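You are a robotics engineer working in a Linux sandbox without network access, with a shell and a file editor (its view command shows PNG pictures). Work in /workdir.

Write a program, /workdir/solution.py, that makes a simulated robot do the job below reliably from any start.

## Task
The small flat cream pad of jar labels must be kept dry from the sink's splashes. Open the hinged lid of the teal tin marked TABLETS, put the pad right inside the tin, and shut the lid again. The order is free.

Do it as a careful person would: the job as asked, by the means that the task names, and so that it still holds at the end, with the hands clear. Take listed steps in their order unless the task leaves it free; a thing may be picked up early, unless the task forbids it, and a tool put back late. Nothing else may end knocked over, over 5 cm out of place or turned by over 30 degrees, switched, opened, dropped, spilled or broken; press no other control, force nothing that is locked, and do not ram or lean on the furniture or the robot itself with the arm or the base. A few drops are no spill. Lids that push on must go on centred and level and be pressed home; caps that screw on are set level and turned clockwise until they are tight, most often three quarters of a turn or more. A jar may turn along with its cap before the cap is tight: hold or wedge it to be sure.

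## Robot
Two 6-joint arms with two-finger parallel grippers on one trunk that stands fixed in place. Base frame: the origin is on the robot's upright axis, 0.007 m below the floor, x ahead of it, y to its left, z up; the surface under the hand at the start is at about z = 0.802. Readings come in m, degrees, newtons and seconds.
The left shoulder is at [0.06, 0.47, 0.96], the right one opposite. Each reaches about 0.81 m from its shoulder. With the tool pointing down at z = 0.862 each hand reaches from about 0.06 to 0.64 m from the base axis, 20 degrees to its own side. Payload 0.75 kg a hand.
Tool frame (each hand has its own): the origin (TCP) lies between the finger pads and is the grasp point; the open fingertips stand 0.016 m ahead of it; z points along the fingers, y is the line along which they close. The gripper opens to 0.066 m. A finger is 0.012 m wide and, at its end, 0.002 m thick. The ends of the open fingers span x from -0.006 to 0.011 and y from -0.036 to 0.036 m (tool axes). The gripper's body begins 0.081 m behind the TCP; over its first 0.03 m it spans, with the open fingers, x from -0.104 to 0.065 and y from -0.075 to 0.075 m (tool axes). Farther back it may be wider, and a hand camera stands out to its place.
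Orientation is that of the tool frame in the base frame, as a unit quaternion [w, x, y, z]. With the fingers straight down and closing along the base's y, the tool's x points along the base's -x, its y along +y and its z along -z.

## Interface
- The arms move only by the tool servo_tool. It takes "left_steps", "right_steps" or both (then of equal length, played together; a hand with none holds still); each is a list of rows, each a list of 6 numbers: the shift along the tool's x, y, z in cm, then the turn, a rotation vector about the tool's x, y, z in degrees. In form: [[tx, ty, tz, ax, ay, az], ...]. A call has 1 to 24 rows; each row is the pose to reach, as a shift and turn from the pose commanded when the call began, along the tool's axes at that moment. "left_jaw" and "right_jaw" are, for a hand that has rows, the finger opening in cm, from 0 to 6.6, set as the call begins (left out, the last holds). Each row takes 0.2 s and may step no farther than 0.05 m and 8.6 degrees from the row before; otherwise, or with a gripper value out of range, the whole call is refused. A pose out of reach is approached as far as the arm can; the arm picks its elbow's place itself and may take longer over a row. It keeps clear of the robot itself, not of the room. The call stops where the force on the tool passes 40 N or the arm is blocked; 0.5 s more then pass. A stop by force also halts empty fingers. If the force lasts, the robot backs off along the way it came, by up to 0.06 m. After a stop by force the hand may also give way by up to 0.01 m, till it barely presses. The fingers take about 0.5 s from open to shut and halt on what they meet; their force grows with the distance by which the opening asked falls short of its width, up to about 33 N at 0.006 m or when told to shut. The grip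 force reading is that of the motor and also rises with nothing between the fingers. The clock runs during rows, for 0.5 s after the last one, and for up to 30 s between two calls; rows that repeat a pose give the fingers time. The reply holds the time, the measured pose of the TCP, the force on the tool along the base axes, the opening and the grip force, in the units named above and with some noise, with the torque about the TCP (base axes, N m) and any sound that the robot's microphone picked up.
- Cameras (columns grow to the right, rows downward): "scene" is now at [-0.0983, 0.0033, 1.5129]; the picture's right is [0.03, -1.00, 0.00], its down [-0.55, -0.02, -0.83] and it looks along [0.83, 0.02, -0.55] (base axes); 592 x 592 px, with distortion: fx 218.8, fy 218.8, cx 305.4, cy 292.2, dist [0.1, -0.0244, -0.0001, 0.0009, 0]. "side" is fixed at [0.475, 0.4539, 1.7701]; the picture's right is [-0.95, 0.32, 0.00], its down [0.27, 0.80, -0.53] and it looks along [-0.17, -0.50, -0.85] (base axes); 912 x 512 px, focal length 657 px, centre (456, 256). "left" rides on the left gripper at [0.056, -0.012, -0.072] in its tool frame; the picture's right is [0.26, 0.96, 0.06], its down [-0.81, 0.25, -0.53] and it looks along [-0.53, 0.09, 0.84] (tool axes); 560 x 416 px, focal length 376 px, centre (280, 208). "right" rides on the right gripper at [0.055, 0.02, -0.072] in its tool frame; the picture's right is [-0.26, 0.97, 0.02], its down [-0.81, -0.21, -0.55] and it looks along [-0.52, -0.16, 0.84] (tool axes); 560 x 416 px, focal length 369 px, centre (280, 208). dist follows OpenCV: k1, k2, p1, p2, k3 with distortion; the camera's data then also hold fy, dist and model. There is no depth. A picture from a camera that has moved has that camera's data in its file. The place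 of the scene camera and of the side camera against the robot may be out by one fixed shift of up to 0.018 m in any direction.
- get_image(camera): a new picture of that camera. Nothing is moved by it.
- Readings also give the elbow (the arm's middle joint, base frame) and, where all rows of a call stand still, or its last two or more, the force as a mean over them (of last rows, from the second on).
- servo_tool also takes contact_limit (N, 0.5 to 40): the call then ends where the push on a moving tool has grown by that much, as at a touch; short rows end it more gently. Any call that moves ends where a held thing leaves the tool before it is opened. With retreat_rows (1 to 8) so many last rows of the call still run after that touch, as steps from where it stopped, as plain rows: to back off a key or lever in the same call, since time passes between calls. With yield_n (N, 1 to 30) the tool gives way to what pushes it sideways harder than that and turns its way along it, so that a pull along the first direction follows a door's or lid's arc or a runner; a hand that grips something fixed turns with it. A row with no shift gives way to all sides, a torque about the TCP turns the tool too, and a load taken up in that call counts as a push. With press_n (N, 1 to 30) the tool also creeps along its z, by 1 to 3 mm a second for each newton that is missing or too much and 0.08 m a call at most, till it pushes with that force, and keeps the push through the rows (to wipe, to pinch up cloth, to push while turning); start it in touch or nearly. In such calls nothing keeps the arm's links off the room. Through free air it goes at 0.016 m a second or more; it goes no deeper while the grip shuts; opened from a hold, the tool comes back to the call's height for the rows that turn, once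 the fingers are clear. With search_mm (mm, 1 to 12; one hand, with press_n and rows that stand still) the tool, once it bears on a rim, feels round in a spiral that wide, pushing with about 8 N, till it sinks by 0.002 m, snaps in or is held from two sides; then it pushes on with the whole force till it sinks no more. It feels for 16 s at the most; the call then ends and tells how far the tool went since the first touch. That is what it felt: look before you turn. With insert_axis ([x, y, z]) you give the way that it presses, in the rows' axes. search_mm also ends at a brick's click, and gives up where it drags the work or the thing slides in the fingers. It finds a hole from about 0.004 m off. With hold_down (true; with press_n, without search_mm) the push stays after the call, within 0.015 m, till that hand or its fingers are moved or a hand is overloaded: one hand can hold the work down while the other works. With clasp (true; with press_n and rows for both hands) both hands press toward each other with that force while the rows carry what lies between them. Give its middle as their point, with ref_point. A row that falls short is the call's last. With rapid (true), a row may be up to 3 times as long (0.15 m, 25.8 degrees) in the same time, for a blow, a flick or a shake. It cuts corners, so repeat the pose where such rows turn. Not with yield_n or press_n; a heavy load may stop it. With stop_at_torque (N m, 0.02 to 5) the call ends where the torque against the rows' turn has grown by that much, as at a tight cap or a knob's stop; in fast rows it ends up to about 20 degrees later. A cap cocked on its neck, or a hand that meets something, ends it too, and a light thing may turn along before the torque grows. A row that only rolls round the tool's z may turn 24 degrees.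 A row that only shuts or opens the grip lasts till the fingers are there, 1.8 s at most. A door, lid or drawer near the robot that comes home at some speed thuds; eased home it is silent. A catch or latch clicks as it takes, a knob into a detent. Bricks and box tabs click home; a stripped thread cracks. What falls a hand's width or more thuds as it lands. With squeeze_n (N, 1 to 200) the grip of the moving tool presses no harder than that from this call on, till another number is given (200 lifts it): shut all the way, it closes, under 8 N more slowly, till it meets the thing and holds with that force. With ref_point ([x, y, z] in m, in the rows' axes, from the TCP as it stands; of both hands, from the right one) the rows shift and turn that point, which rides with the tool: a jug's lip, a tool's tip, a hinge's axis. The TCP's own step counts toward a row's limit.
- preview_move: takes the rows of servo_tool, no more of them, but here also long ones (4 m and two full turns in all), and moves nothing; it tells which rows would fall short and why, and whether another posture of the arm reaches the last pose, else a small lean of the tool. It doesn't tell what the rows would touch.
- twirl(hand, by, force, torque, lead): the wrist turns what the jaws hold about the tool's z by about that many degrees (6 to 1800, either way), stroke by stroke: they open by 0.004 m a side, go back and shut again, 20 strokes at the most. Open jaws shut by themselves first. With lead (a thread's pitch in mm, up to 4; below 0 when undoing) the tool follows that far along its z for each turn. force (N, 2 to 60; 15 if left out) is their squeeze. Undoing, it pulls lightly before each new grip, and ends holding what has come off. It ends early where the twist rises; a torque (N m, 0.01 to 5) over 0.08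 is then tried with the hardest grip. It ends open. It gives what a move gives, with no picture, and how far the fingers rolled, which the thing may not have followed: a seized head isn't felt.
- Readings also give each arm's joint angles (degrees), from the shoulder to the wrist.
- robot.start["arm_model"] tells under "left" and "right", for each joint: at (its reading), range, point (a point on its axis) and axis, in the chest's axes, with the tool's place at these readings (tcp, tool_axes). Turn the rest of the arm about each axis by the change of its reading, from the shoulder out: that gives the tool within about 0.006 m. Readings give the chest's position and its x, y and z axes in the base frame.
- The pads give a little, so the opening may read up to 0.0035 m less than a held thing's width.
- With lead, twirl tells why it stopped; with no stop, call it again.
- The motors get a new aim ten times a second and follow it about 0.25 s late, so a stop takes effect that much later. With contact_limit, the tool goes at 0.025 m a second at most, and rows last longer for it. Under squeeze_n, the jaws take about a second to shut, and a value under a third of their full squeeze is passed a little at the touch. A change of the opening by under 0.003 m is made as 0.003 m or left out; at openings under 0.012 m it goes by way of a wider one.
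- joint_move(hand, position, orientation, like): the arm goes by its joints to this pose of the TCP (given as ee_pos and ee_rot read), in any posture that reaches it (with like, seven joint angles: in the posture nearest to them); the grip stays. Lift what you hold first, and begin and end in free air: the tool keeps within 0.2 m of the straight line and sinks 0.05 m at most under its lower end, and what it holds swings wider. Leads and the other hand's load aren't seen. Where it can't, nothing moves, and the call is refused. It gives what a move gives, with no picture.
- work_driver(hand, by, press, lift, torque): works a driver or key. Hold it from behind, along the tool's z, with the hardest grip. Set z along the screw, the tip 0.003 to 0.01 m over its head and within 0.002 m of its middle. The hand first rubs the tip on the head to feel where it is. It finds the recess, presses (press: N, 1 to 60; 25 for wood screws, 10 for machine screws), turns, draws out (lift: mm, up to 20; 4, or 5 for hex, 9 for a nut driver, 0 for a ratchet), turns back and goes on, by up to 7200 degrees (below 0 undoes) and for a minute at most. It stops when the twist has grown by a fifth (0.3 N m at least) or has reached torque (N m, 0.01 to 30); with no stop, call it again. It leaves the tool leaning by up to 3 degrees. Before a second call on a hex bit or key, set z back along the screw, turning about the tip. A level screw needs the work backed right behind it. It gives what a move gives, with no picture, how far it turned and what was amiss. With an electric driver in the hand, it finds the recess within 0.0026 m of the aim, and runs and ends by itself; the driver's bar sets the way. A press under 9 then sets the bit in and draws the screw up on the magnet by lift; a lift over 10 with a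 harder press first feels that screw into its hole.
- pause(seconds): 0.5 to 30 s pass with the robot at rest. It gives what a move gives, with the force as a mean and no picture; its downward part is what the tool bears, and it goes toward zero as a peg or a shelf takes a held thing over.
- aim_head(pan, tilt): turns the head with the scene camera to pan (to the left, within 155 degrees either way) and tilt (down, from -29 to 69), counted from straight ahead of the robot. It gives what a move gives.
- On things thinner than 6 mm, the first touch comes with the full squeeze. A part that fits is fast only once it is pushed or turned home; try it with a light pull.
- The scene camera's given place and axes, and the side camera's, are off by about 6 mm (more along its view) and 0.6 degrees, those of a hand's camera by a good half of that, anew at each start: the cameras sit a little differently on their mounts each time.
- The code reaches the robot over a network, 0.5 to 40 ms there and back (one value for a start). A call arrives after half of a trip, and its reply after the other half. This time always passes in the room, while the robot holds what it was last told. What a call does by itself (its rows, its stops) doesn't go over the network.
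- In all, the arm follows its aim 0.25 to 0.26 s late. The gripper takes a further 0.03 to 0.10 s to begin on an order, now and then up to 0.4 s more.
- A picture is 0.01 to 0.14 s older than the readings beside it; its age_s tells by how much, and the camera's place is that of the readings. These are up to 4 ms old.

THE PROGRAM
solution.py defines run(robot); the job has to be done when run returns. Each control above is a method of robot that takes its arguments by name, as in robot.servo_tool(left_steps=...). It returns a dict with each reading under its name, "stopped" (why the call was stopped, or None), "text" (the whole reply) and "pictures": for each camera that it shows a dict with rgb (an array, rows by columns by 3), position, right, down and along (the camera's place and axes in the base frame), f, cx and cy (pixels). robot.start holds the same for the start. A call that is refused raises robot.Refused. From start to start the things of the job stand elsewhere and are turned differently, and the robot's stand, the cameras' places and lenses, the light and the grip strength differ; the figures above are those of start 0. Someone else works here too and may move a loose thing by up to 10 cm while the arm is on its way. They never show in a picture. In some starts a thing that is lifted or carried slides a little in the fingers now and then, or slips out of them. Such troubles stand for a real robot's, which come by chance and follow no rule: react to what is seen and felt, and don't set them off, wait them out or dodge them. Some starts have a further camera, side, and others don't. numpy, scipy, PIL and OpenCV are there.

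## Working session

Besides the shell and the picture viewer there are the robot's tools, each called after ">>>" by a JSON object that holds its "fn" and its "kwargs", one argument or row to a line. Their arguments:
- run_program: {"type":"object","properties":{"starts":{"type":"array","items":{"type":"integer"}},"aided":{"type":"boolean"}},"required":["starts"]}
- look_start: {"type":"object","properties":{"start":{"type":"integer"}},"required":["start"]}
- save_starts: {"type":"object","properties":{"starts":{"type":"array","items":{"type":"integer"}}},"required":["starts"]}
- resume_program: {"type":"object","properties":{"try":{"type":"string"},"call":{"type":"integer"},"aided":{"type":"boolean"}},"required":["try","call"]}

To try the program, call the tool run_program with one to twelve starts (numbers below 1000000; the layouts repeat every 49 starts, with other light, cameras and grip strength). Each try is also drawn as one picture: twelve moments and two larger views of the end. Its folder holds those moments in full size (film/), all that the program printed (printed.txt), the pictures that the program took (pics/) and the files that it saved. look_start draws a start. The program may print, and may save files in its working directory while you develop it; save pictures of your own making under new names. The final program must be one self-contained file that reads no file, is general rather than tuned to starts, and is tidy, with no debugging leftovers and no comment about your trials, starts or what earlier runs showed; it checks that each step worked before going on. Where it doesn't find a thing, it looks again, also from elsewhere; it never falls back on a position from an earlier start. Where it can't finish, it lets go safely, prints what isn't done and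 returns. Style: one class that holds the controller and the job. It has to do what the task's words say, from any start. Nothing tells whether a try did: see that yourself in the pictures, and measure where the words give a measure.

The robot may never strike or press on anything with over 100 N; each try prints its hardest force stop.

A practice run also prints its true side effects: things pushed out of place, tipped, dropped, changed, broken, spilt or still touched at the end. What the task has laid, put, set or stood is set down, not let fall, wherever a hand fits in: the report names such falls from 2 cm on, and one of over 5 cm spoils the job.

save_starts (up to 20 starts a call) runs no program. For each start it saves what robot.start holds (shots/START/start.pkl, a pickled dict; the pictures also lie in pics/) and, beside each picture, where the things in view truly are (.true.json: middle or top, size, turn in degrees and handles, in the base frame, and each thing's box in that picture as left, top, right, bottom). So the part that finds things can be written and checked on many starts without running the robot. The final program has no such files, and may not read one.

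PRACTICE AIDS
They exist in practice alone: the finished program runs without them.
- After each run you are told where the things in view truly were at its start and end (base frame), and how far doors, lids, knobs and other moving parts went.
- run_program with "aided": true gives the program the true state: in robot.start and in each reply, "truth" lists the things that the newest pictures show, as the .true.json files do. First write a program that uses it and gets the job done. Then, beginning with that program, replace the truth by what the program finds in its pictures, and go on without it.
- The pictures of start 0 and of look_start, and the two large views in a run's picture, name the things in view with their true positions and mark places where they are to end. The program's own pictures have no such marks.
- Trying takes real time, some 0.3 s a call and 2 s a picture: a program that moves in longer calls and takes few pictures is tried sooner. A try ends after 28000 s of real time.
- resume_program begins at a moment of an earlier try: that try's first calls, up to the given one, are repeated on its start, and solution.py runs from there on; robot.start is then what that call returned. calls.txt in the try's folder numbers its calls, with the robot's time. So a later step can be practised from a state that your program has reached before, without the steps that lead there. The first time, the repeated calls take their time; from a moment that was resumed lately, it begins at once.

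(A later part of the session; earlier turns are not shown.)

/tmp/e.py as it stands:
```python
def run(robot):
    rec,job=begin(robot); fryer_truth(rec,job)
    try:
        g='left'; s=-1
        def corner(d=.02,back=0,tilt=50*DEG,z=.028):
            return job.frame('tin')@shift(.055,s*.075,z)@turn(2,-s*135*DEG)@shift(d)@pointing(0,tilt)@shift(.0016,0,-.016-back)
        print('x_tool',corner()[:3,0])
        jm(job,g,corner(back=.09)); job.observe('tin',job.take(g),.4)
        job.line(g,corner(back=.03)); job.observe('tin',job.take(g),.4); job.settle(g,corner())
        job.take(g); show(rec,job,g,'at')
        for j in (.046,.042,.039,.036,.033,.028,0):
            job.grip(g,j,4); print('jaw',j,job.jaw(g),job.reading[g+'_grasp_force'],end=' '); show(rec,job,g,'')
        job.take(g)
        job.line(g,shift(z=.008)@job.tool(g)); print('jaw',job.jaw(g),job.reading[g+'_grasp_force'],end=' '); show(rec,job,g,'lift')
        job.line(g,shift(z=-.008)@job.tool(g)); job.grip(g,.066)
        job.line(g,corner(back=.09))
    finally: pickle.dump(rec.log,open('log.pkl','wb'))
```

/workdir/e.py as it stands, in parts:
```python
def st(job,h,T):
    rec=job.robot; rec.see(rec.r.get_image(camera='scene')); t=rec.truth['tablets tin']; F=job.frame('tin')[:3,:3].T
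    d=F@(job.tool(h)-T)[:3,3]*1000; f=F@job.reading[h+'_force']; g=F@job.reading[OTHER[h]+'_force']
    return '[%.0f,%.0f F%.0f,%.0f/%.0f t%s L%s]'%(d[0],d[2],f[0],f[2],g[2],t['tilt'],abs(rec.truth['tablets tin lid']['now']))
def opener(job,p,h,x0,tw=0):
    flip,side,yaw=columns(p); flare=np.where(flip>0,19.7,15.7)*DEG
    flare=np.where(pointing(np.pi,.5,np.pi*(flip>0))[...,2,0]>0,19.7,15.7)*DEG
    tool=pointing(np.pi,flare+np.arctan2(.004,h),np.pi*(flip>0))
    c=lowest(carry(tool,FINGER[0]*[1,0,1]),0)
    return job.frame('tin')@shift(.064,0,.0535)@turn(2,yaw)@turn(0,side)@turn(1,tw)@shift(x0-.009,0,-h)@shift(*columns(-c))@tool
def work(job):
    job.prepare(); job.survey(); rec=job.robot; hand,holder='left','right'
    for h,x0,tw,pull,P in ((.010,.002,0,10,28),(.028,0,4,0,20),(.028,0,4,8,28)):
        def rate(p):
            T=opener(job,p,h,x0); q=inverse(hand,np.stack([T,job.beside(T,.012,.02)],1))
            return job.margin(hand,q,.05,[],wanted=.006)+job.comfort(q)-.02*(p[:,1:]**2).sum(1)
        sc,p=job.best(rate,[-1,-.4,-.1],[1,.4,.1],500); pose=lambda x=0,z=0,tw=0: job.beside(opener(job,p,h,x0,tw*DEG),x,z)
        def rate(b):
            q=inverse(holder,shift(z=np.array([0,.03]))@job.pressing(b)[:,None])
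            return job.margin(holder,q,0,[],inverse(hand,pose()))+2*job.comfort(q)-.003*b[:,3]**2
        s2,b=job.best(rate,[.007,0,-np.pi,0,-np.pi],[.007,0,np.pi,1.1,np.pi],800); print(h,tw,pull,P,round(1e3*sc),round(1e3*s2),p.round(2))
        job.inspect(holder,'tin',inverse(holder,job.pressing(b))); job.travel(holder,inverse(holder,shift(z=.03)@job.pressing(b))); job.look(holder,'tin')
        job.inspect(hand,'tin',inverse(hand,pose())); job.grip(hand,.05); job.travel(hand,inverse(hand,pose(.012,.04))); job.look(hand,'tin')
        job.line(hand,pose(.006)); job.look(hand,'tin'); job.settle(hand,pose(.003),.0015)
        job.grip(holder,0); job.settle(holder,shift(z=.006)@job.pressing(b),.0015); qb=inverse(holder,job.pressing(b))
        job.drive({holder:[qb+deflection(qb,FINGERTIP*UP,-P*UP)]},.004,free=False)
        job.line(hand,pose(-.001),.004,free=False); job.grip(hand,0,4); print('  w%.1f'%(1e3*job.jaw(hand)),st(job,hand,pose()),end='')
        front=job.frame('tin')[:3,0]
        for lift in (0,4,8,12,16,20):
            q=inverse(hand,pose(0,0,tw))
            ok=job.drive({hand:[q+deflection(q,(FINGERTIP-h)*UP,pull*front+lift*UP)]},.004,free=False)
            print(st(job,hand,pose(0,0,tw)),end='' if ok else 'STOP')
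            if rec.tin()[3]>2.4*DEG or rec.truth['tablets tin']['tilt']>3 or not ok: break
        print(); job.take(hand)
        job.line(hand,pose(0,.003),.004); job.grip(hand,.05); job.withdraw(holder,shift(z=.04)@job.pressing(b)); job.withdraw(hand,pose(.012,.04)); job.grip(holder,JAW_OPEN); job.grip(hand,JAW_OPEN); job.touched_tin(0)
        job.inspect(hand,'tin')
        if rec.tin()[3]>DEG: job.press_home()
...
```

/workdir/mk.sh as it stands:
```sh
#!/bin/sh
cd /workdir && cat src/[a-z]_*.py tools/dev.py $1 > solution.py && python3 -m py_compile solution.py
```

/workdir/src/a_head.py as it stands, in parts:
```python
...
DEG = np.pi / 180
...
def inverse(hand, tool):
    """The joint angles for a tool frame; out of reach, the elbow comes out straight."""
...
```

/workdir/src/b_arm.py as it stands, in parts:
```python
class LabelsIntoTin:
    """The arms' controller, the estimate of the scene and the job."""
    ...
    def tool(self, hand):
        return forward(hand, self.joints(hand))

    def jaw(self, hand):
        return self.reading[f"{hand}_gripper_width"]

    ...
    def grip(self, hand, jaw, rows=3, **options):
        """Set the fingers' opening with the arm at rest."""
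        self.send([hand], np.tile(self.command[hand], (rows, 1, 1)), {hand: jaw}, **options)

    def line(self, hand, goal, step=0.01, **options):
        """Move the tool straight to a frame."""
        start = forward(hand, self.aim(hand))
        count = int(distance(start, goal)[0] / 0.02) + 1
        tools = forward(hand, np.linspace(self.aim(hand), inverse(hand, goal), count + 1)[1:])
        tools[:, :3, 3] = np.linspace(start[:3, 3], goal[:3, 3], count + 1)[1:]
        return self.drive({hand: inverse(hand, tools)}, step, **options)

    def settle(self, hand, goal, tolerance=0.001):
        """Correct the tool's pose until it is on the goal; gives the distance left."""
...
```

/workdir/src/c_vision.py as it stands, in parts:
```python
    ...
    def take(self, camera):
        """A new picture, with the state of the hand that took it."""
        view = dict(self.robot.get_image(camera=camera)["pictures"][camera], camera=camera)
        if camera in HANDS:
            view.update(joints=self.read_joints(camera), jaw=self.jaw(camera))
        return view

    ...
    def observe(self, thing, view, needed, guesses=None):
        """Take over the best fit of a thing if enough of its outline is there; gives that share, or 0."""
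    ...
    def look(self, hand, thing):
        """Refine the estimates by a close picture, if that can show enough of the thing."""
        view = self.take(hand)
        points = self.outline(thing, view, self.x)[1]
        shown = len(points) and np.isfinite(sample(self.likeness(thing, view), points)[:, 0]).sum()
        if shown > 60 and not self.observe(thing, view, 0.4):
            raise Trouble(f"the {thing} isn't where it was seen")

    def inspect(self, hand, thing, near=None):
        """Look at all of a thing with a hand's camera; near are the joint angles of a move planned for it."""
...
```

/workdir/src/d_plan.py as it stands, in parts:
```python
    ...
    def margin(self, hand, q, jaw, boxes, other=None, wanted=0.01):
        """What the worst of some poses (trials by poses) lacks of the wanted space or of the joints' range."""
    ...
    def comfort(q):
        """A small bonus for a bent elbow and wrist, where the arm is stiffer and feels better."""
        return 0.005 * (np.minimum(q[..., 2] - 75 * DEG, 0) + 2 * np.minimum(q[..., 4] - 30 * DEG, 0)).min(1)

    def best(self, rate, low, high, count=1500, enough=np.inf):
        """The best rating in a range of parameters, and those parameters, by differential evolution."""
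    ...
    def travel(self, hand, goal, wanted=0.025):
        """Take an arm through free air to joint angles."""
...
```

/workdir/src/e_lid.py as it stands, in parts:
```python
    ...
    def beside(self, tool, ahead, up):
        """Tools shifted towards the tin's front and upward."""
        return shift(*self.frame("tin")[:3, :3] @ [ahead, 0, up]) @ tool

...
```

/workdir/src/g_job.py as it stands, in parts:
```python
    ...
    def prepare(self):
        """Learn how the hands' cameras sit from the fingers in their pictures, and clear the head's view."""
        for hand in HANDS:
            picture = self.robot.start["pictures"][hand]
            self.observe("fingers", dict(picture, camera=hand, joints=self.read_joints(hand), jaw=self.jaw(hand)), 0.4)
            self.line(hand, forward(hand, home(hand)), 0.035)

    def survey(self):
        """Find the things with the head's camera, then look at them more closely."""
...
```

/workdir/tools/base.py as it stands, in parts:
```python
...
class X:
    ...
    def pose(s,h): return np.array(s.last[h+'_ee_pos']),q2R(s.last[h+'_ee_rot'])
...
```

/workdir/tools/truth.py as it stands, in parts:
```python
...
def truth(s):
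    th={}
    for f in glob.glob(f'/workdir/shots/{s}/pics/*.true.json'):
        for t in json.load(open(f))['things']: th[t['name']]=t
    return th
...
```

```bash
cd /workdir && cat src/c_vision.py
```

```text
    # ---------------------------------------------------------------- seeing

    @staticmethod
    def camera_frame(picture):
        frame = np.eye(4)
        frame[:3] = np.transpose([picture[key] for key in ("right", "down", "along", "position")])
        return frame

    def take(self, camera):
        """A new picture, with the state of the hand that took it."""
        view = dict(self.robot.get_image(camera=camera)["pictures"][camera], camera=camera)
        if camera in HANDS:
            view.update(joints=self.read_joints(camera), jaw=self.jaw(camera))
        return view

    def view_tool(self, view, x):
        return forward(view["camera"], view["joints"] + x[OFFSETS[view["camera"]]])

    def eye(self, view, x):
        """The true frame of the camera."""
        camera = view["camera"]
        error = shift(*x[MOUNT[camera]][:3])
        error[:3, :3] = Rotation.from_rotvec(x[MOUNT[camera]][3:]).as_matrix()
        if camera in HANDS:
            return self.view_tool(view, x) @ self.bracket[camera] @ error
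        return self.camera_frame(view) @ error

    def project(self, view, x, points):
        """The pixels of points, and their depths."""
        local = carry(np.linalg.inv(self.eye(view, x)), points)
        depth = np.maximum(local[:, 2:], 0.005)
        plane = local[:, :2] / depth
        if view.get("dist") is not None:
            k1, k2 = view["dist"][:2]
            r2 = np.minimum((plane ** 2).sum(1, keepdims=True), 3)
            plane = plane * (1 + k1 * r2 + k2 * r2 ** 2)
        focal = [view["f"], view.get("fy") or view["f"]]
        return plane * focal + [view["cx"], view["cy"]], depth[:, 0]

    def frame(self, thing, x=None):
        """The frame of a thing that stands on the counter."""
        x = self.x if x is None else x
        px, py, yaw = columns(x[..., PLACE[thing]])
        return shift(px, py, x[..., COUNTER]) @ turn(2, yaw)

    def lid_frame(self, angle, x=None):
        return self.frame("tin", x) @ shift(*HINGE) @ turn(1, -np.asarray(angle))

    def parts(self, thing, view, x):
        """The corners of each convex part of a thing."""
        if thing == "fingers":
            return [carry(self.view_tool(view, x), part) for part in fingers(view["jaw"], 2)]
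        frame = self.frame(thing, x)
        if thing == "fryer":
            return [carry(frame, COUNTER_CORNERS), carry(frame, FRYER_CORNERS)]
        if thing == "pad":
            return [carry(frame, PAD_CORNERS + self.pad_inside * TABLETS_TOP * UP)]
        lid = self.lid_frame(x[..., LID], x)
        return [carry(frame, BODY_CORNERS), carry(lid, LID_CORNERS), carry(lid, TAB_CORNERS),
                carry(frame, LABEL_CORNERS), carry(lid, ROD_CORNERS)]

    def features(self, thing, view, x):
        """The parts that show: each with its kind of likeness and the parts that may cover it."""
        if thing == "pad":
            return [(0, 0, [])]
        if thing != "tin":
            return [(0, 0, [1]), (1, 0, [0])]
        eye = (np.linalg.inv(self.frame("tin", x)) @ self.eye(view, x))[:3, 3]
        features = [(0, 0, [1, 2]), (1, 0, [0, 2]), (2, 1, [])]
        if eye[0] > TIN_DEPTH / 2 + 0.15 * np.linalg.norm(eye):
            features.append((3, 2, [1, 2]))
        if eye[0] < HINGE[0] - eye[2] * max(0.15, np.sin(x[LID] - 1)) and view["camera"] in HANDS:
            features.append((4, 1, []))
        return features

    def hidden(self, thing, view):
        """The pixels where something else stands before the thing."""
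        mask = np.zeros(view["rgb"].shape[:2], np.uint8)
        if thing == "fingers":
            return mask > 0
        covers = []
        if view["camera"] in HANDS:
            covers += [carry(self.view_tool(view, self.x), part) for part in fingers(view["jaw"])]
        covers += [carry(self.tool(hand) @ pad, 1.1 * PAD_CORNERS) for hand, pad in self.held.items()]
        if thing == "pad":
            boxes = self.tin_walls() + self.tin_lid(self.x[LID]) if self.pad_inside else self.tin()
            rays = np.linspace(self.parts("pad", view, self.x)[0], self.eye(view, self.x)[:3, 3], 200).reshape(-1, 3)
            covers += [box_corners(box) for box in boxes if not self.pad_inside or gap(rays, box).min() < 0.002]
        for corners in covers:
            pixels, depth = self.project(view, self.x, corners)
            if depth.max() > 0.01:
                cv2.fillConvexPoly(mask, cv2.convexHull(pixels.clip(-4000, 4000).astype(np.int32)), 1)
        for hand in set(HANDS) - {view["camera"]}:
            centres, radii = arm_balls(hand, self.joints(hand), self.jaw(hand))
            for pixel, depth, radius in zip(*self.project(view, self.x, centres), radii):
                if depth > radius + 0.02:
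                    cv2.circle(mask, tuple(pixel.astype(int)), int(view["f"] * (radius + 0.004) / depth), 1, -1)
        return cv2.dilate(mask, np.ones((11, 11) if view["camera"] in HANDS else (3, 3))) > 0

    def likeness(self, thing, view):
        """Images that step down by about one where a part of the thing ends; NaN where it is hidden."""
        smooth = cv2.GaussianBlur(view["rgb"].astype(np.float32), (0, 0), 0.7)
        red, green, blue = columns(smooth)
        cyan = 0.6 * green + 0.4 * blue
        teal = np.clip((cyan - red) / (cyan + red + 25), -0.04, 0.2) / 0.1
        brass = np.clip((red - blue) / (red + blue + 20), -0.1, 1) / 0.25
        cream = np.log(red + 20) / 0.6
        dark = -np.log(red + green + blue + 30) / 0.5
        likeness = np.dstack({"tin": [teal, brass, cream], "pad": [cream] * 3}.get(thing, [dark] * 3))
        likeness[self.hidden(thing, view)] = np.nan
        return likeness

    def outline(self, thing, view, x):
        """Points on the parts' outlines: weights of the corners, pixels, outward normals and kinds."""
        parts = self.parts(thing, view, x)
        pixels, depth = self.project(view, x, np.vstack(parts))
        first = np.cumsum([0] + [len(part) for part in parts])
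        hulls = [a + cv2.convexHull(pixels[a:b].astype(np.float32), returnPoints=False).ravel()
                 for a, b in zip(first, first[1:])]
        sides = [pixels[np.roll(hull, -1)] - pixels[hull] for hull in hulls]
        lengths = [np.hypot(*side.T) + 1e-9 for side in sides]
        outward = [side[:, ::-1] * [1, -1] / length[:, None] for side, length in zip(sides, lengths)]
        spacing = 4 if view["camera"] in HANDS or thing == "fryer" else 1.5
        found = []
        for part, kind, covers in self.features(thing, view, x):
            counts = np.minimum(lengths[part] / spacing + 0.4, 80).astype(int)
            side = np.repeat(np.arange(len(counts)), counts)
            along = np.concatenate([(np.arange(count) + 0.5) / count for count in counts])
            a, b = hulls[part][side], np.roll(hulls[part], -1)[side]
            points, normals = pixels[a] + along[:, None] * sides[part][side], outward[part][side]
            keep = np.minimum(depth[a], depth[b]) > 0.01
            if thing == "fingers":
                keep &= np.minimum(a % 8, b % 8) < 4
            for other in covers:
                beyond = (points + 0.5 * spacing * normals)[:, None] - pixels[hulls[other]]
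                keep &= (beyond * outward[other]).sum(-1).max(1) > 0.3 * spacing
            share = (along * depth[a] / (along * depth[a] + (1 - along) * depth[b]))[:, None]
            weights = (1 - share) * np.eye(len(pixels))[a] + share * np.eye(len(pixels))[b]
            found.append((weights[keep], points[keep], normals[keep], np.full(keep.sum(), kind)))
        return [np.concatenate(column) for column in zip(*found)]

    def slopes(self, thing, view, x, weights):
        """How the outline's pixels move with each unknown."""
        def pixels(state):
            return self.project(view, state, weights @ np.vstack(self.parts(thing, view, state)))[0]

        camera = view["camera"]
        used = np.r_[MOUNT[camera], OFFSETS.get(camera, slice(0, 0)), COUNTER, LID,
                     PLACE.get(thing, slice(0, 0))]
        slopes, points = np.zeros((len(weights), 2, UNKNOWNS)), pixels(x)
        for i in used:
            slopes[:, :, i] = (pixels(x + 1e-5 * np.eye(UNKNOWNS)[i]) - points) / 1e-5
        return slopes

    def coarse_match(self, likeness, points, normals, kinds, slopes, doubt):
        """The likely change of the unknowns that lays the outline best on the picture."""
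        values, vectors = np.linalg.eigh(doubt)
        root = vectors * np.sqrt(values.clip(0))
        _, sizes, modes = np.linalg.svd((slopes @ root).reshape(-1, UNKNOWNS), full_matrices=False)
        basis = root @ modes[:7].T
        motion = np.float32(slopes @ basis).reshape(-1, basis.shape[1])
        blur = np.clip(sizes[0] / np.sqrt(len(points)) / 4, 0.8, 9)
        best = np.zeros((1, basis.shape[1]), np.float32)
        for spread in (1.4, 0.6, 0.35, 0.2, 0.1):
            smooth = cv2.GaussianBlur(likeness, (0, 0), blur / 2)
            trials = best[self.random.integers(len(best), size=1000)]
            trials[20:] += spread * self.random.normal(size=trials[20:].shape)
            moved = points + (trials @ motion.T).reshape(len(trials), -1, 2)
            steps = sample(smooth, moved - blur * normals) - sample(smooth, moved + blur * normals)
            steps = np.nan_to_num(steps[:, np.arange(len(points)), kinds]).clip(-1, 1)
            best = trials[np.argsort(0.002 * (trials ** 2).sum(1) - steps.mean(1))[:6]]
            blur = max(0.8, 0.7 * blur)
        return basis @ best[0]

    @staticmethod
    def edges(colour, likeness, points, normals, kinds, reach):
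        """The way along each normal to the thing's edge, and how clear that edge is."""
        way, rows = np.arange(-reach - 3, reach + 3.1, 0.5), np.arange(len(points))
        across = normals[:, None, None, ::-1] * [1, -1] * np.array([[-1], [0], [1]])
        grid = points[:, None, None] + way[:, None, None] * normals[:, None, None] + across
        colours, likes = sample(colour, grid).mean(2), sample(likeness, grid).mean(2)[rows, :, kinds]
        contrast = np.nan_to_num(np.linalg.norm(colours[:, 8:-4] - colours[:, 4:-8], axis=-1))
        score = contrast * np.nan_to_num(likes[:, :-12] - likes[:, 12:]).clip(0, 1)
        peak = score[:, 1:-1].argmax(1) + 1
        a, b, c = (contrast[rows, peak + k] for k in (-1, 0, 1))
        fraction = np.clip(0.5 * (a - c) / np.minimum(a - 2 * b + c, -1e-6), -1, 1)
        strength = score[rows, peak]
        return way[6:-6][peak] + 0.5 * fraction, np.minimum(strength / 20, 1) * (strength > 3)

    def match(self, thing, view, prior, doubt):
        """Fit the thing's outline to a picture: the share that fits, the estimate and its doubt."""
        likeness, colour = self.likeness(thing, view), view["rgb"].astype(np.float32)
        if thing in ("fingers", "tin"):
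            colour = 16 * np.sqrt(colour + (4 if thing == "fingers" else 20))
        x, information = prior.copy(), np.linalg.inv(doubt)
        for reach in (0, 8, 5, 3, 3) if view["camera"] in HANDS else (0, 2, 2, 1.5):
            outline = self.outline(thing, view, x)
            seen = np.isfinite(sample(likeness, outline[1])[:, 0]) if len(outline[1]) else np.zeros(0)
            if seen.sum() < 16:
                return 0.0, prior, doubt
            weights, points, normals, kinds = (column[seen] for column in outline)
            slopes = self.slopes(thing, view, x, weights)
            if not reach:
                few = slice(None, None, len(points) // 100 + 1)
                x += self.coarse_match(likeness, points[few], normals[few], kinds[few], slopes[few], doubt)
                continue
            gaps, clarity = self.edges(colour, likeness, points, normals, kinds, reach)
            slope = np.einsum("na,nak->nk", normals, slopes)
            scale, change = max(0.75, reach / 3), np.zeros(UNKNOWNS)
            for _ in range(5):
                miss = (gaps - slope @ change) / scale
                weight = (0.02 if thing == "fryer" else 0.15) * clarity / (1 + miss ** 2) / scale ** 2
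                total = information + slope.T @ (weight[:, None] * slope)
                change = np.linalg.solve(total, slope.T @ (weight * gaps) - information @ (x - prior))
            x += change
        self.dbg[x.tobytes()] = (thing, view, x, points, points + gaps[:, None] * normals, miss, clarity)  # DEV
        return np.mean((np.abs(miss) < 1.6) * np.minimum(3 * clarity, 1)), x, np.linalg.inv(total)

    def observe(self, thing, view, needed, guesses=None):
        """Take over the best fit of a thing if enough of its outline is there; gives that share, or 0."""
        fits = [self.match(thing, view, x, self.P) for x in guesses or [self.x]]
        while not guesses and len(fits) < 3 and fits[-1][0] < 0.85:
            fits.append(self.match(thing, view, self.x, self.P))
        share, x, doubt = max(fits, key=lambda fit: fit[0])
        self.note('observe', thing, view["camera"], share, x, [round(float(f[0]), 2) for f in fits])  # DEV
        if share < needed:
            return 0
        self.x, self.P = x, doubt
        return share

    def search(self, thing, view, frame, low, high, lid=(0, 0)):
        """The unknowns with the thing where its hull fits best, within bounds (x, y, yaw) in a frame."""
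        size = {"fryer": 0.02, "tin": 0.007, "pad": 0.005}[thing] * view["f"]
        blur = max(1.2, size / np.linalg.norm((self.eye(view, self.x) - frame)[:3, 3]))
        likeness = cv2.GaussianBlur(self.likeness(thing, view)[..., 0], (0, 0), blur / 2)
        directions = turn(2, np.arange(24) * np.pi / 12)[:, :2, 0]

        def unknowns(p):
            x, place = np.tile(self.x, (len(p), 1)), frame @ shift(p[:, 0], p[:, 1]) @ turn(2, p[:, 2])
            x[:, PLACE[thing]] = np.c_[place[:, :2, 3], np.arctan2(place[:, 1, 0], place[:, 0, 0])]
            if thing == "tin":
                x[:, LID] = p[:, 3]
            return x

        def rate(p):
            corners = np.concatenate(self.parts(thing, view, unknowns(p))[:2], 1)
            pixels = self.project(view, self.x, corners.reshape(-1, 3))[0].reshape(len(p), -1, 2)
            hull = np.take_along_axis(pixels, (pixels @ directions.T).argmax(1)[..., None], 1)
            sides = np.roll(hull, -1, 1) - hull
            lengths = np.linalg.norm(sides, axis=-1, keepdims=True) + 1e-6
            points = hull[:, :, None] + sides[:, :, None] * np.linspace(0.1, 0.9, 5)[:, None]
            out = blur * (sides[..., ::-1] * [1, -1] / lengths)[:, :, None]
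            steps = sum(np.nan_to_num(sample(likeness, points - k * out) - sample(likeness, points + k * out))
                        .clip(-2, 2) for k in (1, 3))
            return (steps * lengths).mean(2).sum(1) / lengths.sum((1, 2))

        return unknowns(self.best(rate, [*low, lid[0]], [*high, lid[1]], 3000)[1][None])[0]

    def forget(self, index, spread):
        """Drop what is known of some unknowns beyond the given spread."""
        index = np.r_[index]
        self.P[index] = self.P[:, index] = 0
        self.P[index, index] = np.square(spread)

    def loosen(self, index, spread):
        """Allow for a change of some unknowns."""
        index = np.r_[index]
        self.P[index, index] += np.square(spread)

    def suppose(self, thing, frame):
        """Take a thing to be at about this frame."""
        self.x[PLACE[thing]] = *frame[:2, 3], np.arctan2(frame[1, 0], frame[0, 0])
        self.loosen(PLACE[thing], [0.004, 0.004, 3 * DEG])

    def guesses(self, thing, view):
        """Search a picture for a thing anew: the tin with its lid down or up and its front either way."""
        counter = self.frame("fryer")
        self.forget(PLACE[thing], [0.012, 0.012, 0.08])
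        if thing == "fryer":
            return [self.search(thing, view, shift(z=self.x[COUNTER]), (0.4, -0.3, -1), (0.9, 0.5, 1))] * 2
        if thing == "pad" and self.pad_inside:
            return [self.search(thing, view, self.frame("tin"), (-0.03, -0.05, 0), (0.03, 0.05, np.pi))]
        if thing == "pad":
            return [self.search(thing, view, counter, (-0.27, -0.23, 0), (-0.03, 0.2, np.pi))]
        self.forget(LID, 0.15)
        guesses = [self.search(thing, view, counter, (-0.28, -0.24, -np.pi), (-0.05, 0.2, np.pi), lid)
                   for lid in ((0, 0.35), (0.35, 1.75))]
        turned = guesses[0].copy()
        turned[PLACE[thing]] += [0, 0, np.pi]
        return [*guesses, turned]

    def locate(self, thing, view):
        """Find a thing where it was or, if that fits clearly better, elsewhere. False if it isn't found."""
        needed = {"fryer": 0.4, "tin": 0.5, "pad": 0.6}[thing]
        share = thing in self.seen and self.observe(thing, view, needed)
        if share < 0.8:
            kept = self.x.copy(), self.P.copy()
            if self.observe(thing, view, max(needed, share + 0.12), self.guesses(thing, view)):
                self.seen.add(thing)
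                return True
            self.x, self.P = kept
        return share > 0

    def look(self, hand, thing):
        """Refine the estimates by a close picture, if that can show enough of the thing."""
        view = self.take(hand)
        points = self.outline(thing, view, self.x)[1]
        shown = len(points) and np.isfinite(sample(self.likeness(thing, view), points)[:, 0]).sum()
        if shown > 60 and not self.observe(thing, view, 0.4):
            raise Trouble(f"the {thing} isn't where it was seen")

    def inspect(self, hand, thing, near=None):
        """Look at all of a thing with a hand's camera; near are the joint angles of a move planned for it."""
        for _ in range(3):
            self.travel(hand, self.viewpoint(hand, thing, self.joints(hand) if near is None else near), 0.035)
            before = self.frame(thing)
            if not self.locate(thing, self.take(hand)):
                break
            moved, turned = distance(before, self.frame(thing))
            if moved < 0.015 and (turned < 8 * DEG or near is None):
                return
            if near is not None:
                break
        raise Trouble(f"the {thing} isn't where it was seen")
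```

```bash
cd /workdir && ls runs | tail -60 | tr '\n' ' '; echo; cat tools/ev.sh; for r in runs/029_start10 runs/029_start14 runs/029_start9 runs/030_start9 runs/030_start10 runs/030_start14; do [ -d $r ] && echo == $r && grep -E "^[0-9]+ (set|\(|STOP|release)" $r/fits.txt | cut -c1-170 | head -24; done
```

```text
012_start2 013_start13 013_start2 014_start37 015_start37 016_start2 016_start37 017_start2 017_start37 017_start43 018_start24 018_start37 018_start43 019_start111 019_start13 019_start62 020_start13 021_start13 021_start2 021_start37 022_start10 022_start2 022_start22 022_start37 023_start10 023_start37 024_start2 024_start24 024_start37 025_start17 025_start23 026_start17 027_start17 028_start2 028_start23 029_start1 029_start10 029_start14 029_start22 029_start37 029_start4 029_start45 029_start47 029_start5 029_start9 030_start26 031_start26 032_start10 032_start14 032_start22 032_start27 032_start47 032_start9 033_start10 034_start10 035_start10 036_start10 037_start13 038_start10 038_start9 
#!/bin/sh
# short events of runs with a prefix
for d in /workdir/runs/$1*; do echo "== ${d##*/}"; grep -E "TROUBLE|STOP|relay|release|put the|lay |calls|heard" $d/fits.txt | sed -e 's/(array.*//' -e 's/stopped in row//' -e 's/; the comm.*//' -e 's/| tin.*//' | cut -c1-110 | tr '\n' ';'; echo; done
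== runs/029_start10
8 release the catch left [-1, -98] (array([ 1.    ,  0.0003,  1.1877,  0.2095,  0.2832, -0.0004]), array([-0.    , -0.5408,  0.8157,  1.1746,  0.0139]))
28 set  l 4,-0,1 F -0,-2,-10 w 66.1 r 2,-2,1 F -5,3,5 w 14.1 | tin [0.49, -0.014, 0.93] -176.0 0 lid 0.0
30 (0.5, 0, 0.004)  l 3,-1,1 F 27,11,2 w 66.1 r 2,-2,-0 F -13,5,13 w 14.8 | tin [0.49, -0.015, 0.93] -176.0 0 lid 0.0
32 (1, 0, 0.004)  l 1,-2,1 F 29,8,1 w 66.1 r 1,-2,-1 F -19,4,23 w 16.0 | tin [0.491, -0.015, 0.931] -177.0 0 lid 0.0
34 (1, 10, 0.004)  l 1,-1,-0 F 16,3,-10 w 66.1 r 1,-2,-1 F -19,2,20 w 16.0 | tin [0.491, -0.015, 0.93] -177.0 0 lid 0.1
36 (1, 20, 0.004)  l 0,0,-2 F 12,0,-11 w 66.1 r 1,-2,-1 F -18,4,20 w 16.0 | tin [0.491, -0.015, 0.93] -177.0 0 lid 0.1
38 (1, 20, 0.014)  l -0,1,-1 F 17,-0,-16 w 66.1 r 1,-2,-1 F -21,4,23 w 16.3 | tin [0.491, -0.015, 0.931] -177.0 1 lid 0.1
39 STOP stopped in row 7 (right hand): the held thing left the tool; the comma [2.8, -3.5, 0.6] [8.1, 5.2, 4.1]
47 release the catch left [-1, -131] (array([ 0.4906,  0.7114,  1.1751,  0.2117,  0.3021, -0.    ]), array([ 0.0002, -0.5593,  0.8427,  1.1203,  0.0139]))
69 set  l 4,0,1 F 0,0,-10 w 66.1 r 1,-3,1 F -2,0,7 w 14.4 | tin [0.493, -0.013, 0.93] -176.0 0 lid 0.0
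71 (0.5, 0, 0.004)  l 3,0,1 F 26,10,1 w 66.1 r 1,-4,0 F -16,10,13 w 15.2 | tin [0.493, -0.013, 0.93] -176.0 0 lid 0.0
73 (1, 0, 0.004)  l 2,-1,1 F 36,12,2 w 66.1 r 1,-4,-0 F -18,0,24 w 16.0 | tin [0.494, -0.013, 0.93] -176.0 0 lid 0.0
75 (1, 10, 0.004)  l 1,0,1 F 17,2,-11 w 66.1 r 1,-4,-0 F -18,2,23 w 16.0 | tin [0.494, -0.013, 0.93] -177.0 0 lid 0.1
77 (1, 20, 0.004)  l 0,2,-1 F 17,2,-11 w 66.1 r 1,-4,-0 F -15,-2,24 w 16.0 | tin [0.494, -0.013, 0.931] -176.0 0 lid 0.1
79 (1, 20, 0.014)  l -0,2,0 F 17,2,-15 w 66.1 r 1,-5,-0 F -17,-1,24 w 16.3 | tin [0.494, -0.013, 0.931] -176.0 1 lid 0.1
80 STOP stopped in row 8 (right hand): the held thing left the tool; the comma [-1.3, 3.8, -1.1] [8.5, 3.6, 3.6]
88 release the catch left [-2, -131] (array([ 0.9218,  0.35  ,  1.198 ,  0.2039,  0.3418, -0.0014]), array([ 0.0012, -0.4938,  0.893 ,  1.0188,  0.014 ]))
112 set  l 4,-2,0 F 3,2,-10 w 66.1 r 3,-1,1 F -9,14,2 w 14.1 | tin [0.495, -0.009, 0.93] -176.0 0 lid -0.0
114 (0.5, 0, 0.004)  l 3,-3,1 F 20,6,2 w 66.1 r 2,-1,0 F -4,-11,16 w 14.8 | tin [0.495, -0.01, 0.93] -176.0 0 lid -0.0
116 (1, 0, 0.004)  l 2,-4,1 F 34,10,4 w 66.1 r 1,-2,-0 F -15,-1,20 w 16.0 | tin [0.496, -0.011, 0.93] -177.0 0 lid -0.0
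118 (1, 10, 0.004)  l 1,-3,0 F 16,2,-10 w 66.1 r 1,-1,-0 F -16,1,22 w 16.0 | tin [0.496, -0.011, 0.93] -177.0 0 lid 0.0
120 (1, 20, 0.004)  l -0,-1,-2 F 13,1,-10 w 66.1 r 1,-1,-0 F -17,0,20 w 16.0 | tin [0.496, -0.011, 0.93] -177.0 0 lid 0.1
122 (1, 20, 0.014)  l -1,-1,-1 F 14,1,-16 w 66.1 r 1,-1,-0 F -17,0,22 w 16.0 | tin [0.495, -0.011, 0.931] -177.0 1 lid 0.1
123 STOP stopped in row 8 (right hand): the held thing left the tool; the comma [-0.6, -0.8, 0.1] [8.6, 3.1, 2.4]
== runs/029_start14
10 release the catch right [-136, -4] (array([ 0.7982, -0.7844, -0.9834,  0.5967,  0.3262, -0.0083]), array([-0.0014,  1.0816,  1.0448,  2.2166,  0.0145]))
29 set  r 4,-0,-0 F 1,-2,-12 w 66.0 l 4,-1,-4 F 7,-1,7 w 24.4 | tin [0.478, 0.001, 0.931] 24.0 0 lid 0.0
31 (0.5, 0, 0.004)  r 4,0,1 F 13,-13,1 w 66.0 l 4,-1,-1 F -5,1,16 w 15.6 | tin [0.478, 0.001, 0.932] 24.0 1 lid 0.0
33 (1, 0, 0.004)  r 4,1,0 F 21,-18,-1 w 66.0 l 4,-1,-1 F -14,2,22 w 16.0 | tin [0.479, 0.002, 0.932] 25.0 1 lid 0.0
35 (1, 10, 0.004)  r 3,1,-2 F 19,-22,-8 w 66.0 l 4,-1,-2 F -15,0,22 w 16.0 | tin [0.479, 0.002, 0.931] 25.0 0 lid 0.1
37 (1, 20, 0.004)  r 2,-0,-3 F 19,-25,-10 w 66.0 l 4,-1,-2 F -15,2,23 w 16.0 | tin [0.479, 0.002, 0.931] 25.0 0 lid 0.1
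39 (1, 20, 0.014)  r 2,-2,0 F 15,-2,-19 w 66.0 l 4,-1,-2 F -15,0,24 w 16.8 | tin [0.478, 0.002, 0.933] 24.0 2 lid 0.0
40 STOP stopped in row 6 (left hand): the held thing left the tool; the comman [-2.8, 4.5, -0.8] [-0.1, -0.6, 0.0]
49 release the catch right [-138, -4] (array([ 0.6727, -0.0361, -1.0819,  0.4508, -0.0027, -0.0065]), array([-0.0018,  0.6468,  0.7861,  1.8282,  0.0148]))
70 set  r 5,0,1 F 1,-1,-10 w 66.0 l 3,0,-0 F 3,1,7 w 14.8 | tin [0.486, 0.007, 0.931] 32.0 0 lid 0.0
72 (0.5, 0, 0.004)  r 5,1,2 F 10,3,-5 w 66.0 l 3,-0,-1 F -21,2,10 w 15.2 | tin [0.487, 0.007, 0.932] 33.0 1 lid 0.0
74 (1, 0, 0.004)  r 5,2,2 F 19,-6,-3 w 66.0 l 4,-0,-2 F -26,0,19 w 16.0 | tin [0.487, 0.007, 0.932] 33.0 1 lid -0.0
76 (1, 10, 0.004)  r 4,1,2 F 17,-20,-4 w 66.0 l 4,-1,-2 F -25,1,17 w 16.4 | tin [0.486, 0.007, 0.931] 32.0 0 lid 0.1
78 (1, 20, 0.004)  r 3,1,1 F 16,-23,-7 w 66.0 l 4,-1,-2 F -16,-0,21 w 16.4 | tin [0.486, 0.007, 0.931] 33.0 0 lid 0.0
80 (1, 20, 0.014)  r 2,-1,3 F 14,0,-17 w 66.0 l 4,-1,-2 F -20,-0,23 w 16.4 | tin [0.485, 0.006, 0.932] 31.0 1 lid 0.0
81 STOP stopped in row 8 (left hand): the held thing left the tool; the comman [0.9, 0.2, 0.3] [0.2, 0.2, 1.4]
89 release the catch right [-135, -4] (array([ 0.6822, -0.4855, -1.1458,  0.4388,  0.0017, -0.0058]), array([ 0.0003,  0.7744,  0.8832, -1.0721,  0.014 ]))
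109 set  r 4,-1,1 F 2,-0,-9 w 66.0 l 2,1,1 F -7,-1,5 w 14.4 | tin [0.491, 0.012, 0.931] 34.0 0 lid 0.0
111 (0.5, 0, 0.004)  r 2,-0,3 F 6,-10,-7 w 66.0 l 2,1,0 F -9,2,14 w 14.8 | tin [0.491, 0.012, 0.932] 34.0 1 lid 0.0
113 (1, 0, 0.004)  r 2,0,4 F 16,1,-5 w 66.0 l 3,0,-0 F -9,0,22 w 15.6 | tin [0.491, 0.012, 0.932] 35.0 1 lid -0.0
115 (1, 10, 0.004)  r -1,0,2 F 13,-15,-4 w 66.0 l 2,0,-1 F -15,1,18 w 16.0 | tin [0.49, 0.012, 0.931] 34.0 0 lid 0.0
117 (1, 20, 0.004)  r -3,-0,1 F 14,-24,-6 w 66.0 l 2,-0,-1 F -16,1,19 w 16.0 | tin [0.49, 0.012, 0.931] 34.0 0 lid 0.0
119 (1, 20, 0.014)  r -4,-2,4 F 13,-2,-17 w 66.0 l 2,-0,-0 F -17,2,20 w 15.6 | tin [0.49, 0.012, 0.932] 34.0 1 lid 0.0
120 STOP stopped in row 7 (left hand): the held thing left the tool; the comman [2.5, -1.9, 1.4] [-2.6, -3.3, -0.7]
== runs/029_start9
10 release the catch left [0, -107] (array([0.8776, 0.6438, 1.0669, 0.2537, 0.1581, 0.    ]), array([ 0.0001, -0.5629,  0.8235,  1.1615,  0.0139]))
32 set  l 4,-0,2 F 2,0,-10 w 66.0 r 1,-2,0 F -1,-7,9 w 14.2 | tin [0.473, -0.035, 0.935] -170.0 0 lid 0.0
34 (0.5, 0, 0.004)  l 2,-1,2 F 31,6,1 w 66.0 r 0,-2,-0 F -11,1,12 w 14.9 | tin [0.474, -0.035, 0.935] -170.0 0 lid 0.1
36 (1, 0, 0.004)  l 1,-2,3 F 37,7,-0 w 66.0 r -0,-2,-0 F -16,-1,23 w 15.6 | tin [0.474, -0.036, 0.935] -170.0 0 lid 0.0
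38 (1, 10, 0.004)  l 1,-1,-1 F 16,3,-12 w 66.0 r 0,-2,-1 F -17,-1,23 w 15.6 | tin [0.474, -0.036, 0.935] -170.0 0 lid 0.1
40 (1, 20, 0.004)  l 1,1,-3 F 14,1,-14 w 66.0 r 0,-2,-1 F -18,-0,23 w 15.8 | tin [0.474, -0.036, 0.935] -170.0 0 lid 0.1
42 (1, 20, 0.014)  l 1,1,-2 F 11,-2,-18 w 66.0 r 0,-2,-0 F -18,0,23 w 16.1 | tin [0.474, -0.036, 0.935] -170.0 1 lid 0.1
43 STOP stopped in row 7 (right hand): the held thing left the tool; the comma [2.3, -4.4, 3.2] [0.0, 0.5, 0.0]
51 release the catch left [0, -32] (array([0.4138, 0.3662, 1.0842, 0.2137, 0.2506, 0.    ]), array([-0.0001, -0.5832,  0.8257,  1.1541,  0.0139]))
72 set  l 4,-1,1 F 0,1,-10 w 66.0 r 1,-2,1 F -1,-4,8 w 13.9 | tin [0.475, -0.033, 0.935] -172.0 0 lid 0.0
74 (0.5, 0, 0.004)  l 3,-1,1 F 26,7,5 w 66.0 r 0,-2,0 F -12,5,12 w 14.6 | tin [0.475, -0.034, 0.935] -172.0 0 lid 0.0
76 (1, 0, 0.004)  l 2,-2,1 F 31,7,3 w 66.0 r 0,-2,-0 F -14,-2,23 w 15.6 | tin [0.476, -0.034, 0.935] -172.0 0 lid 0.0
78 (1, 10, 0.004)  l 2,-1,-0 F 9,1,-8 w 66.0 r 0,-2,-0 F -15,-3,21 w 15.6 | tin [0.476, -0.034, 0.935] -172.0 0 lid 0.1
80 (1, 20, 0.004)  l 2,1,-3 F 16,2,-10 w 66.0 r 0,-2,-0 F -15,-2,22 w 15.8 | tin [0.476, -0.034, 0.935] -172.0 0 lid 0.1
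82 (1, 20, 0.014)  l 2,0,-1 F 14,-1,-16 w 66.0 r -0,-2,-0 F -16,-1,23 w 16.1 | tin [0.476, -0.034, 0.936] -172.0 1 lid 0.1
83 STOP stopped in row 8 (right hand): the held thing left the tool; the comma [0.7, -0.2, -0.1] [0.1, 2.5, 1.5]
91 release the catch left [0, -35] (array([ 1.    ,  0.8234,  1.0915,  0.2029,  0.2572, -0.0001]), array([-0.0001, -0.5861,  0.8307,  1.1444,  0.0139]))
111 set  l 7,-3,1 F -0,-2,-10 w 66.0 r 2,-3,1 F -1,-5,8 w 14.6 | tin [0.476, -0.029, 0.935] -171.0 0 lid 0.0
113 (0.5, 0, 0.004)  l 5,-4,1 F 26,6,4 w 66.0 r 3,-3,0 F -10,3,14 w 15.1 | tin [0.476, -0.031, 0.935] -171.0 0 lid 0.0
114 STOP stopped in row 4 (left hand): the force on the tool passed its limit a [2.6, -2.3, 1.4] [0.8, 0.3, -0.3]
131 release the catch left [0, -108] (array([0.7943, 0.6529, 1.0643, 0.23  , 0.2399, 0.    ]), array([ 0.0002, -0.5883,  0.8306,  1.1451,  0.0139]))
151 set  l 4,1,0 F -2,-0,-11 w 66.0 r 1,-2,1 F -2,-4,7 w 13.9 | tin [0.476, -0.034, 0.935] -170.0 0 lid 0.0
153 (0.5, 0, 0.004)  l 2,1,-0 F 23,6,2 w 66.0 r 1,-2,-0 F -8,-7,16 w 14.9 | tin [0.476, -0.034, 0.935] -170.0 0 lid 0.0
155 (1, 0, 0.004)  l 1,1,-0 F 33,6,0 w 66.0 r 1,-2,-1 F -15,-3,23 w 15.8 | tin [0.476, -0.034, 0.935] -170.0 0 lid 0.0
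```

```bash
cd /workdir && sed -n 1,115p tools/e_lid_twist.txt
```

```text
    # ---------------------------------------------------------------- the catch

    @staticmethod
    def lever(p, twist):
        """Tools twisted about a corner of the lower finger's pad, and points all over that pad."""
        flip, heading, slope, roll, _, axis = columns(p)
        flip = np.copysign(1, flip)
        tool = (turn(2, axis) @ turn(1, -twist) @ turn(2, -axis)
                @ pointing(np.pi + heading, np.pi / 2 - slope, flip * np.pi / 2 + roll))
        pad = carry(tool, mirrored(FINGER_PAD + [0, JAW_OPEN / 2, 0], -flip))
        corner = lowest(pad[..., :5, :], 0)
        return shift(*columns(-corner)) @ tool, pad - corner[..., None, :]

    def rise(self, p, twist, out=0.0, aside=0.0):
        """How high above its corner the lever meets the tab, if it is off by that much."""
        x, y, z = columns(self.lever(p, twist)[1])
        covered = (x + out < TAB_OVERHANG) & (np.abs(y + p[..., 4:5]) + aside < TAB_WIDTH / 2)
        return np.where(covered, z, -0.01).max(-1)

    def prying(self, p, twist=0.0):
        """Tools whose lower finger lies under the tab, with a corner of its pad on the front wall."""
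        height = HINGE[2] + 0.001 - self.rise(p, 0)
        return self.frame("tin") @ shift(TIN_DEPTH / 2, p[..., 4], height) @ self.lever(p, twist)[0]

    def plan_pry(self, hand):
        def rate(p):
            tool, twisted = self.prying(p), self.prying(p, TWIST)
            q = inverse(hand, np.stack([self.beside(tool, 0.035, -0.006), self.beside(tool, 0.005, -0.006),
                                        tool, twisted, self.beside(tool, 0.002, 0.025)], 1))
            rubbing = clearance(arm_balls(hand, q[:, 2:4], JAW_OPEN),
                                self.tin_body() + self.tin_lid(np.array([0, 3 * DEG]))[:1]).min(1)
            # Only the pad's rubber grips, and it touches only if it faces the wall far more than the tip does.
            _, facing, ahead = columns(np.abs([self.lever(p, twist)[0][:, 0, :3] for twist in (0, TWIST)]))
            grips = np.minimum(facing - 2 * ahead, facing - 0.52).min(0)
            low, middle, high = (self.rise(p, twist) for twist in (0, TWIST / 2, TWIST))
            slant = 3 * middle - 2 * self.rise(p, TWIST / 2, out=0.003) - self.rise(p, TWIST / 2, aside=0.006)
            return (self.margin(hand, q, JAW_OPEN, self.loose_pad(), wanted=0.007) + 0.5 * self.comfort(q)
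                    + 5 * np.minimum(rubbing + 0.0003, 0) + 0.1 * np.minimum(grips, 0)
                    + 3 * np.minimum(high - low - 0.006, 0) - 0.5 * np.maximum(slant - 0.004, 0))

        return self.best(rate, [-1, -1.7, 0, -1.3, -0.012, -1.6], [1, 1.7, 0.9, 1.3, 0.012, 1.6], 3000)

    def backing(self, p):
        """Tools that reach down behind the tin's rear edge, at the origin, and where they touch it."""
        heading, tilt, roll, depth = columns(p)
        tool = shift(z=-depth) @ standing(pointing(heading, tilt, roll))
        tips, roots = (carry(tool, np.vstack([part, mirrored(part, -1)])) for part in FINGER[:2])
        share = np.clip(tips[..., 2:] / np.minimum(tips - roots, -1e-6)[..., 2:], 0, 1)
        points = np.concatenate([tips, tips + share * (roots - tips)], -2)
        return tool, -lowest(np.where(points[..., 2:] < 1e-4, -points, 1), 0) * [1, 1, 0]

    def holding(self, p, across):
        """Tools whose shut fingers back the tin."""
        tool, touch = self.backing(p)
        return self.lid_frame(0) @ shift(0.001, across, LID_THICKNESS) @ shift(*columns(-touch)) @ tool

    def riding(self, p):
        """How hard those fingers must bear down for each newton ahead, not to ride up over the edge."""
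        return (self.backing(p + [0, 0, 0, 0.002])[1] - self.backing(p)[1])[..., 0] / 0.002

    def plan_hold(self, hand, across, other):
        def rate(p):
            tool = self.holding(p, across)
            q = inverse(hand, np.stack([tool, self.beside(tool, -0.012, 0), self.beside(tool, -0.015, 0.035)], 1))
            return (self.margin(hand, q, 0, self.loose_pad(), other, 0.007) + 0.5 * self.comfort(q)
                    + self.margin(hand, q[:, 1:], 0, self.tin(), other, 0.004)
                    - 0.005 * self.riding(p) ** 2 + 0.3 * (p[:, 3] - 0.017))

        return self.best(rate, [-np.pi, 0, -np.pi, 0.011], [np.pi, 1.4, np.pi, 0.017])

    def beside(self, tool, ahead, up):
        """Tools shifted towards the tin's front and upward."""
        return shift(*self.frame("tin")[:3, :3] @ [ahead, 0, up]) @ tool

    def plan_release(self, hand):
        score, pry = self.plan_pry(hand)
        if score < -0.04:
            return score, pry, None
        holding, hold = self.plan_hold(OTHER[hand], pry[4], inverse(hand, self.prying(pry, TWIST)))
        return score + holding, pry, hold

    def release_catch(self):
        """Lever the tab up against the tin's front wall with one finger, while the other hand backs the tin."""
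        def prying(ahead, up, twist=0.0):
            return self.beside(self.prying(pry, twist), ahead, up)

        def holding(ahead, up):
            return self.beside(self.holding(hold, pry[4]), ahead, up)

        hand, pry, hold = self.choose(self.plan_release, "release the catch")
        holder = OTHER[hand]
        self.park(hand)
        self.inspect(holder, "tin", inverse(holder, holding(0, 0)))
        self.travel(holder, inverse(holder, holding(-0.015, 0.035)))
        self.inspect(hand, "tin", inverse(hand, prying(0, 0)))
        self.travel(hand, inverse(hand, prying(0.035, -0.006)))
        self.look(hand, "tin")
        self.look(holder, "tin")
        self.settle(hand, prying(0.005, -0.006), 0.0015)
        self.grip(holder, 0)
        self.settle(holder, holding(-0.012, 0), 0.002)
        self.line(holder, holding(-0.001, 0), 0.005, free=False)
        self.line(hand, prying(0.002, 0.002), 0.004, free=False)
        self.probe('set', {hand: prying(0, 0), holder: holding(0, 0)})  # DEV
        tip, front = np.array([0, -np.sign(pry[0]) * JAW_OPEN / 2, FINGERTIP]), self.frame("tin")[:3, 0]
        brace, counter = inverse(holder, holding(0, 0)), front - self.riding(hold) * UP
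        for force, twist, up in ((PRY_FORCE, 0, 0.002), (PRY_FORCE, TWIST / 2, 0), (PRY_FORCE, TWIST, 0), (0, TWIST, 0)):
            lever = inverse(hand, prying(0, up, twist))
            goals = {hand: [lever + deflection(lever, tip, -force * front)],
                     holder: [brace + deflection(brace, FINGERTIP * UP, force * counter)]}
            if not self.drive(goals, 0.006, free=False, steady=holder):
                break
            self.probe((force, round(twist / DEG), up), {hand: prying(0, 0, twist), holder: holding(0, 0)})  # DEV
        self.withdraw(holder, holding(-0.012, 0.004))
```

```bash
cd /workdir && cp e.py tools/e038.txt && python3 - <<'E'
s=open('e.py').read()
head=s[:s.index('def work')]
open('e.py','w').write(head+'''def work(job):
    job.prepare(); job.survey(); rec=job.robot; hand='left'
    def rate(p):
        T=opener(job,p,.028,.002); q=inverse(hand,np.stack([T,job.beside(T,.012,.03)],1))
        return job.margin(hand,q,.05,[],wanted=.006)+job.comfort(q)-.02*(p[:,1:]**2).sum(1)
    sc,p=job.best(rate,[-1,-.01,-.01],[1,.01,.01],500); pose=lambda x=0,z=0,tw=0: job.beside(opener(job,p,.028,.002,tw*DEG),x,z)
    print(sc,p,inverse(hand,pose())/DEG)
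    job.inspect(hand,'tin',inverse(hand,pose())); job.grip(hand,.05); job.travel(hand,inverse(hand,pose(.012,.04))); job.look(hand,'tin')
    for S in (0,4,7,12):
        job.line(hand,pose(0,.03)); job.look(hand,'tin'); job.settle(hand,pose(0,.021),.0015)
        if S: job.grip(hand,0,8,squeeze_n=S)
        print(S,'w%.1f g%.1f'%(1e3*job.jaw(hand),job.reading[hand+'_grasp_force']),end='')
        for z in (.017,.013,.009,.005,.001,-.003,-.007,-.011,-.015,-.019):
            ok=job.line(hand,pose(0,z),.002,free=False); print(st(job,hand,pose()),end='')
            if not ok or (job.tool(hand)-pose())[2,3]<.003 or rec.truth['tablets tin']['tilt']>2: break
        print(); job.take(hand); job.grip(hand,.05,squeeze_n=200)
    job.line(hand,pose(0,.04))
LabelsIntoTin.work=work
LabelsIntoTin.look=lambda job,h,t: job.observe(t,job.take(h),.45)
''')
E
./mk.sh e.py
```

```text
(no output)
```

>>> {"fn": "run_program", "kwargs": {
  "starts": [37],
  "aided": true
}}

```text
start 37: the program ran to its end; ended at 81 s after 90 calls; force stops 0; side effects: none; picture: runs/039_start37/film.png
truly, at the start (base frame, m): tablets tin lid middle [0.393, -0.035, 0.97], turned to -0.0 degrees (shut 0.0, open 100.0); pad of jar labels middle [0.374, 0.172, 0.92], turned 18.0 degrees; tablets tin middle [0.394, -0.035, 0.942], turned -88.0 degrees; left fryer dial middle [0.573, 0.226, 1.164], turned to 0.0 degrees (shut 0.0, open 240.0); left fryer drawer middle [0.615, 0.227, 0.994], slid to 0.0 (shut 0.0, open 0.2); washing-up bowl middle [0.515, -0.716, 0.881], turned -87.0 degrees
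truly, at the end (base frame, m): tablets tin lid middle [0.394, -0.037, 0.97], turned to -0.0 degrees (shut 0.0, open 100.0); pad of jar labels middle [0.374, 0.172, 0.92], turned 18.0 degrees; tablets tin middle [0.395, -0.037, 0.942], turned -87.0 degrees; right fryer drawer middle [0.621, 0.052, 0.994], slid to 0.0 (shut 0.0, open 0.2); right fryer dial middle [0.579, 0.051, 1.164], turned to 0.0 degrees (shut 0.0, open 240.0); left fryer drawer middle [0.615, 0.227, 0.994], slid to 0.0 (shut 0.0, open 0.2); left fryer dial middle [0.573, 0.226, 1.164], turned to 0.0 degrees (shut 0.0, open 240.0)
truly, parts that move: tablets tin lid turns from 0 (shut) to 100 (open) degrees: -0 at the start, -0 to -0 on the way, -0 at the end; left fryer dial turns from 0 (shut) to 240 (open) degrees: 0 at the start, 0 to 0 on the way, 0 at the end; left fryer drawer slides from 0 (shut) to 200 (open) mm: 0 at the start, 0 to 0 on the way, 0 at the end; right fryer dial turns from 0 (shut) to 240 (open) degrees: 0 at the start, 0 to 0 on the way, 0 at the end; right fryer drawer slides from 0 (shut) to 200 (open) mm: 0 at the start, 0 to 0 on the way, 0 at the end
-0.006491623296132172 [ 0.4588  0.01   -0.01  ] [-71.946   51.7356  42.3612  27.0863  78.4094 102.2017]
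0 w50.0 g0.1[-0,19 F-9,3/7 t0 L0.0][-1,14 F1,-2/7 t0 L0.0][-1,9 F0,6/8 t0 L0.0][-1,5 F-1,6/8 t0 L0.0][-1,-1 F-2,5/8 t0 L0.0]
4 w31.7 g4.2[0,19 F2,4/7 t0 L0.0][-0,16 F1,11/8 t0 L0.0][-2,15 F0,10/7 t0 L0.0][-2,5 F-1,2/3 t0 L0.0]
7 w31.7 g6.6[-1,21 F0,13/3 t0 L0.0][-1,18 F0,10/3 t0 L0.0][-2,16 F-0,12/1 t0 L0.0][-2,14 F-0,13/2 t0 L0.0][-2,1 F5,-0/3 t0 L0.0]
12 w31.7 g11.4[-0,22 F-7,0/3 t0 L0.0][-0,21 F-2,8/2 t0 L0.0][-1,21 F-0,17/2 t0 L0.0][-1,20 F-2,22/2 t0 L0.0][-1,14 F-3,15/3 t0 L0.0][-1,7 F-1,12/2 t0 L0.0][-1,5 F0,16/2 t0 L0.0][-1,-1 F1,11/2 t0 L0.0]
```

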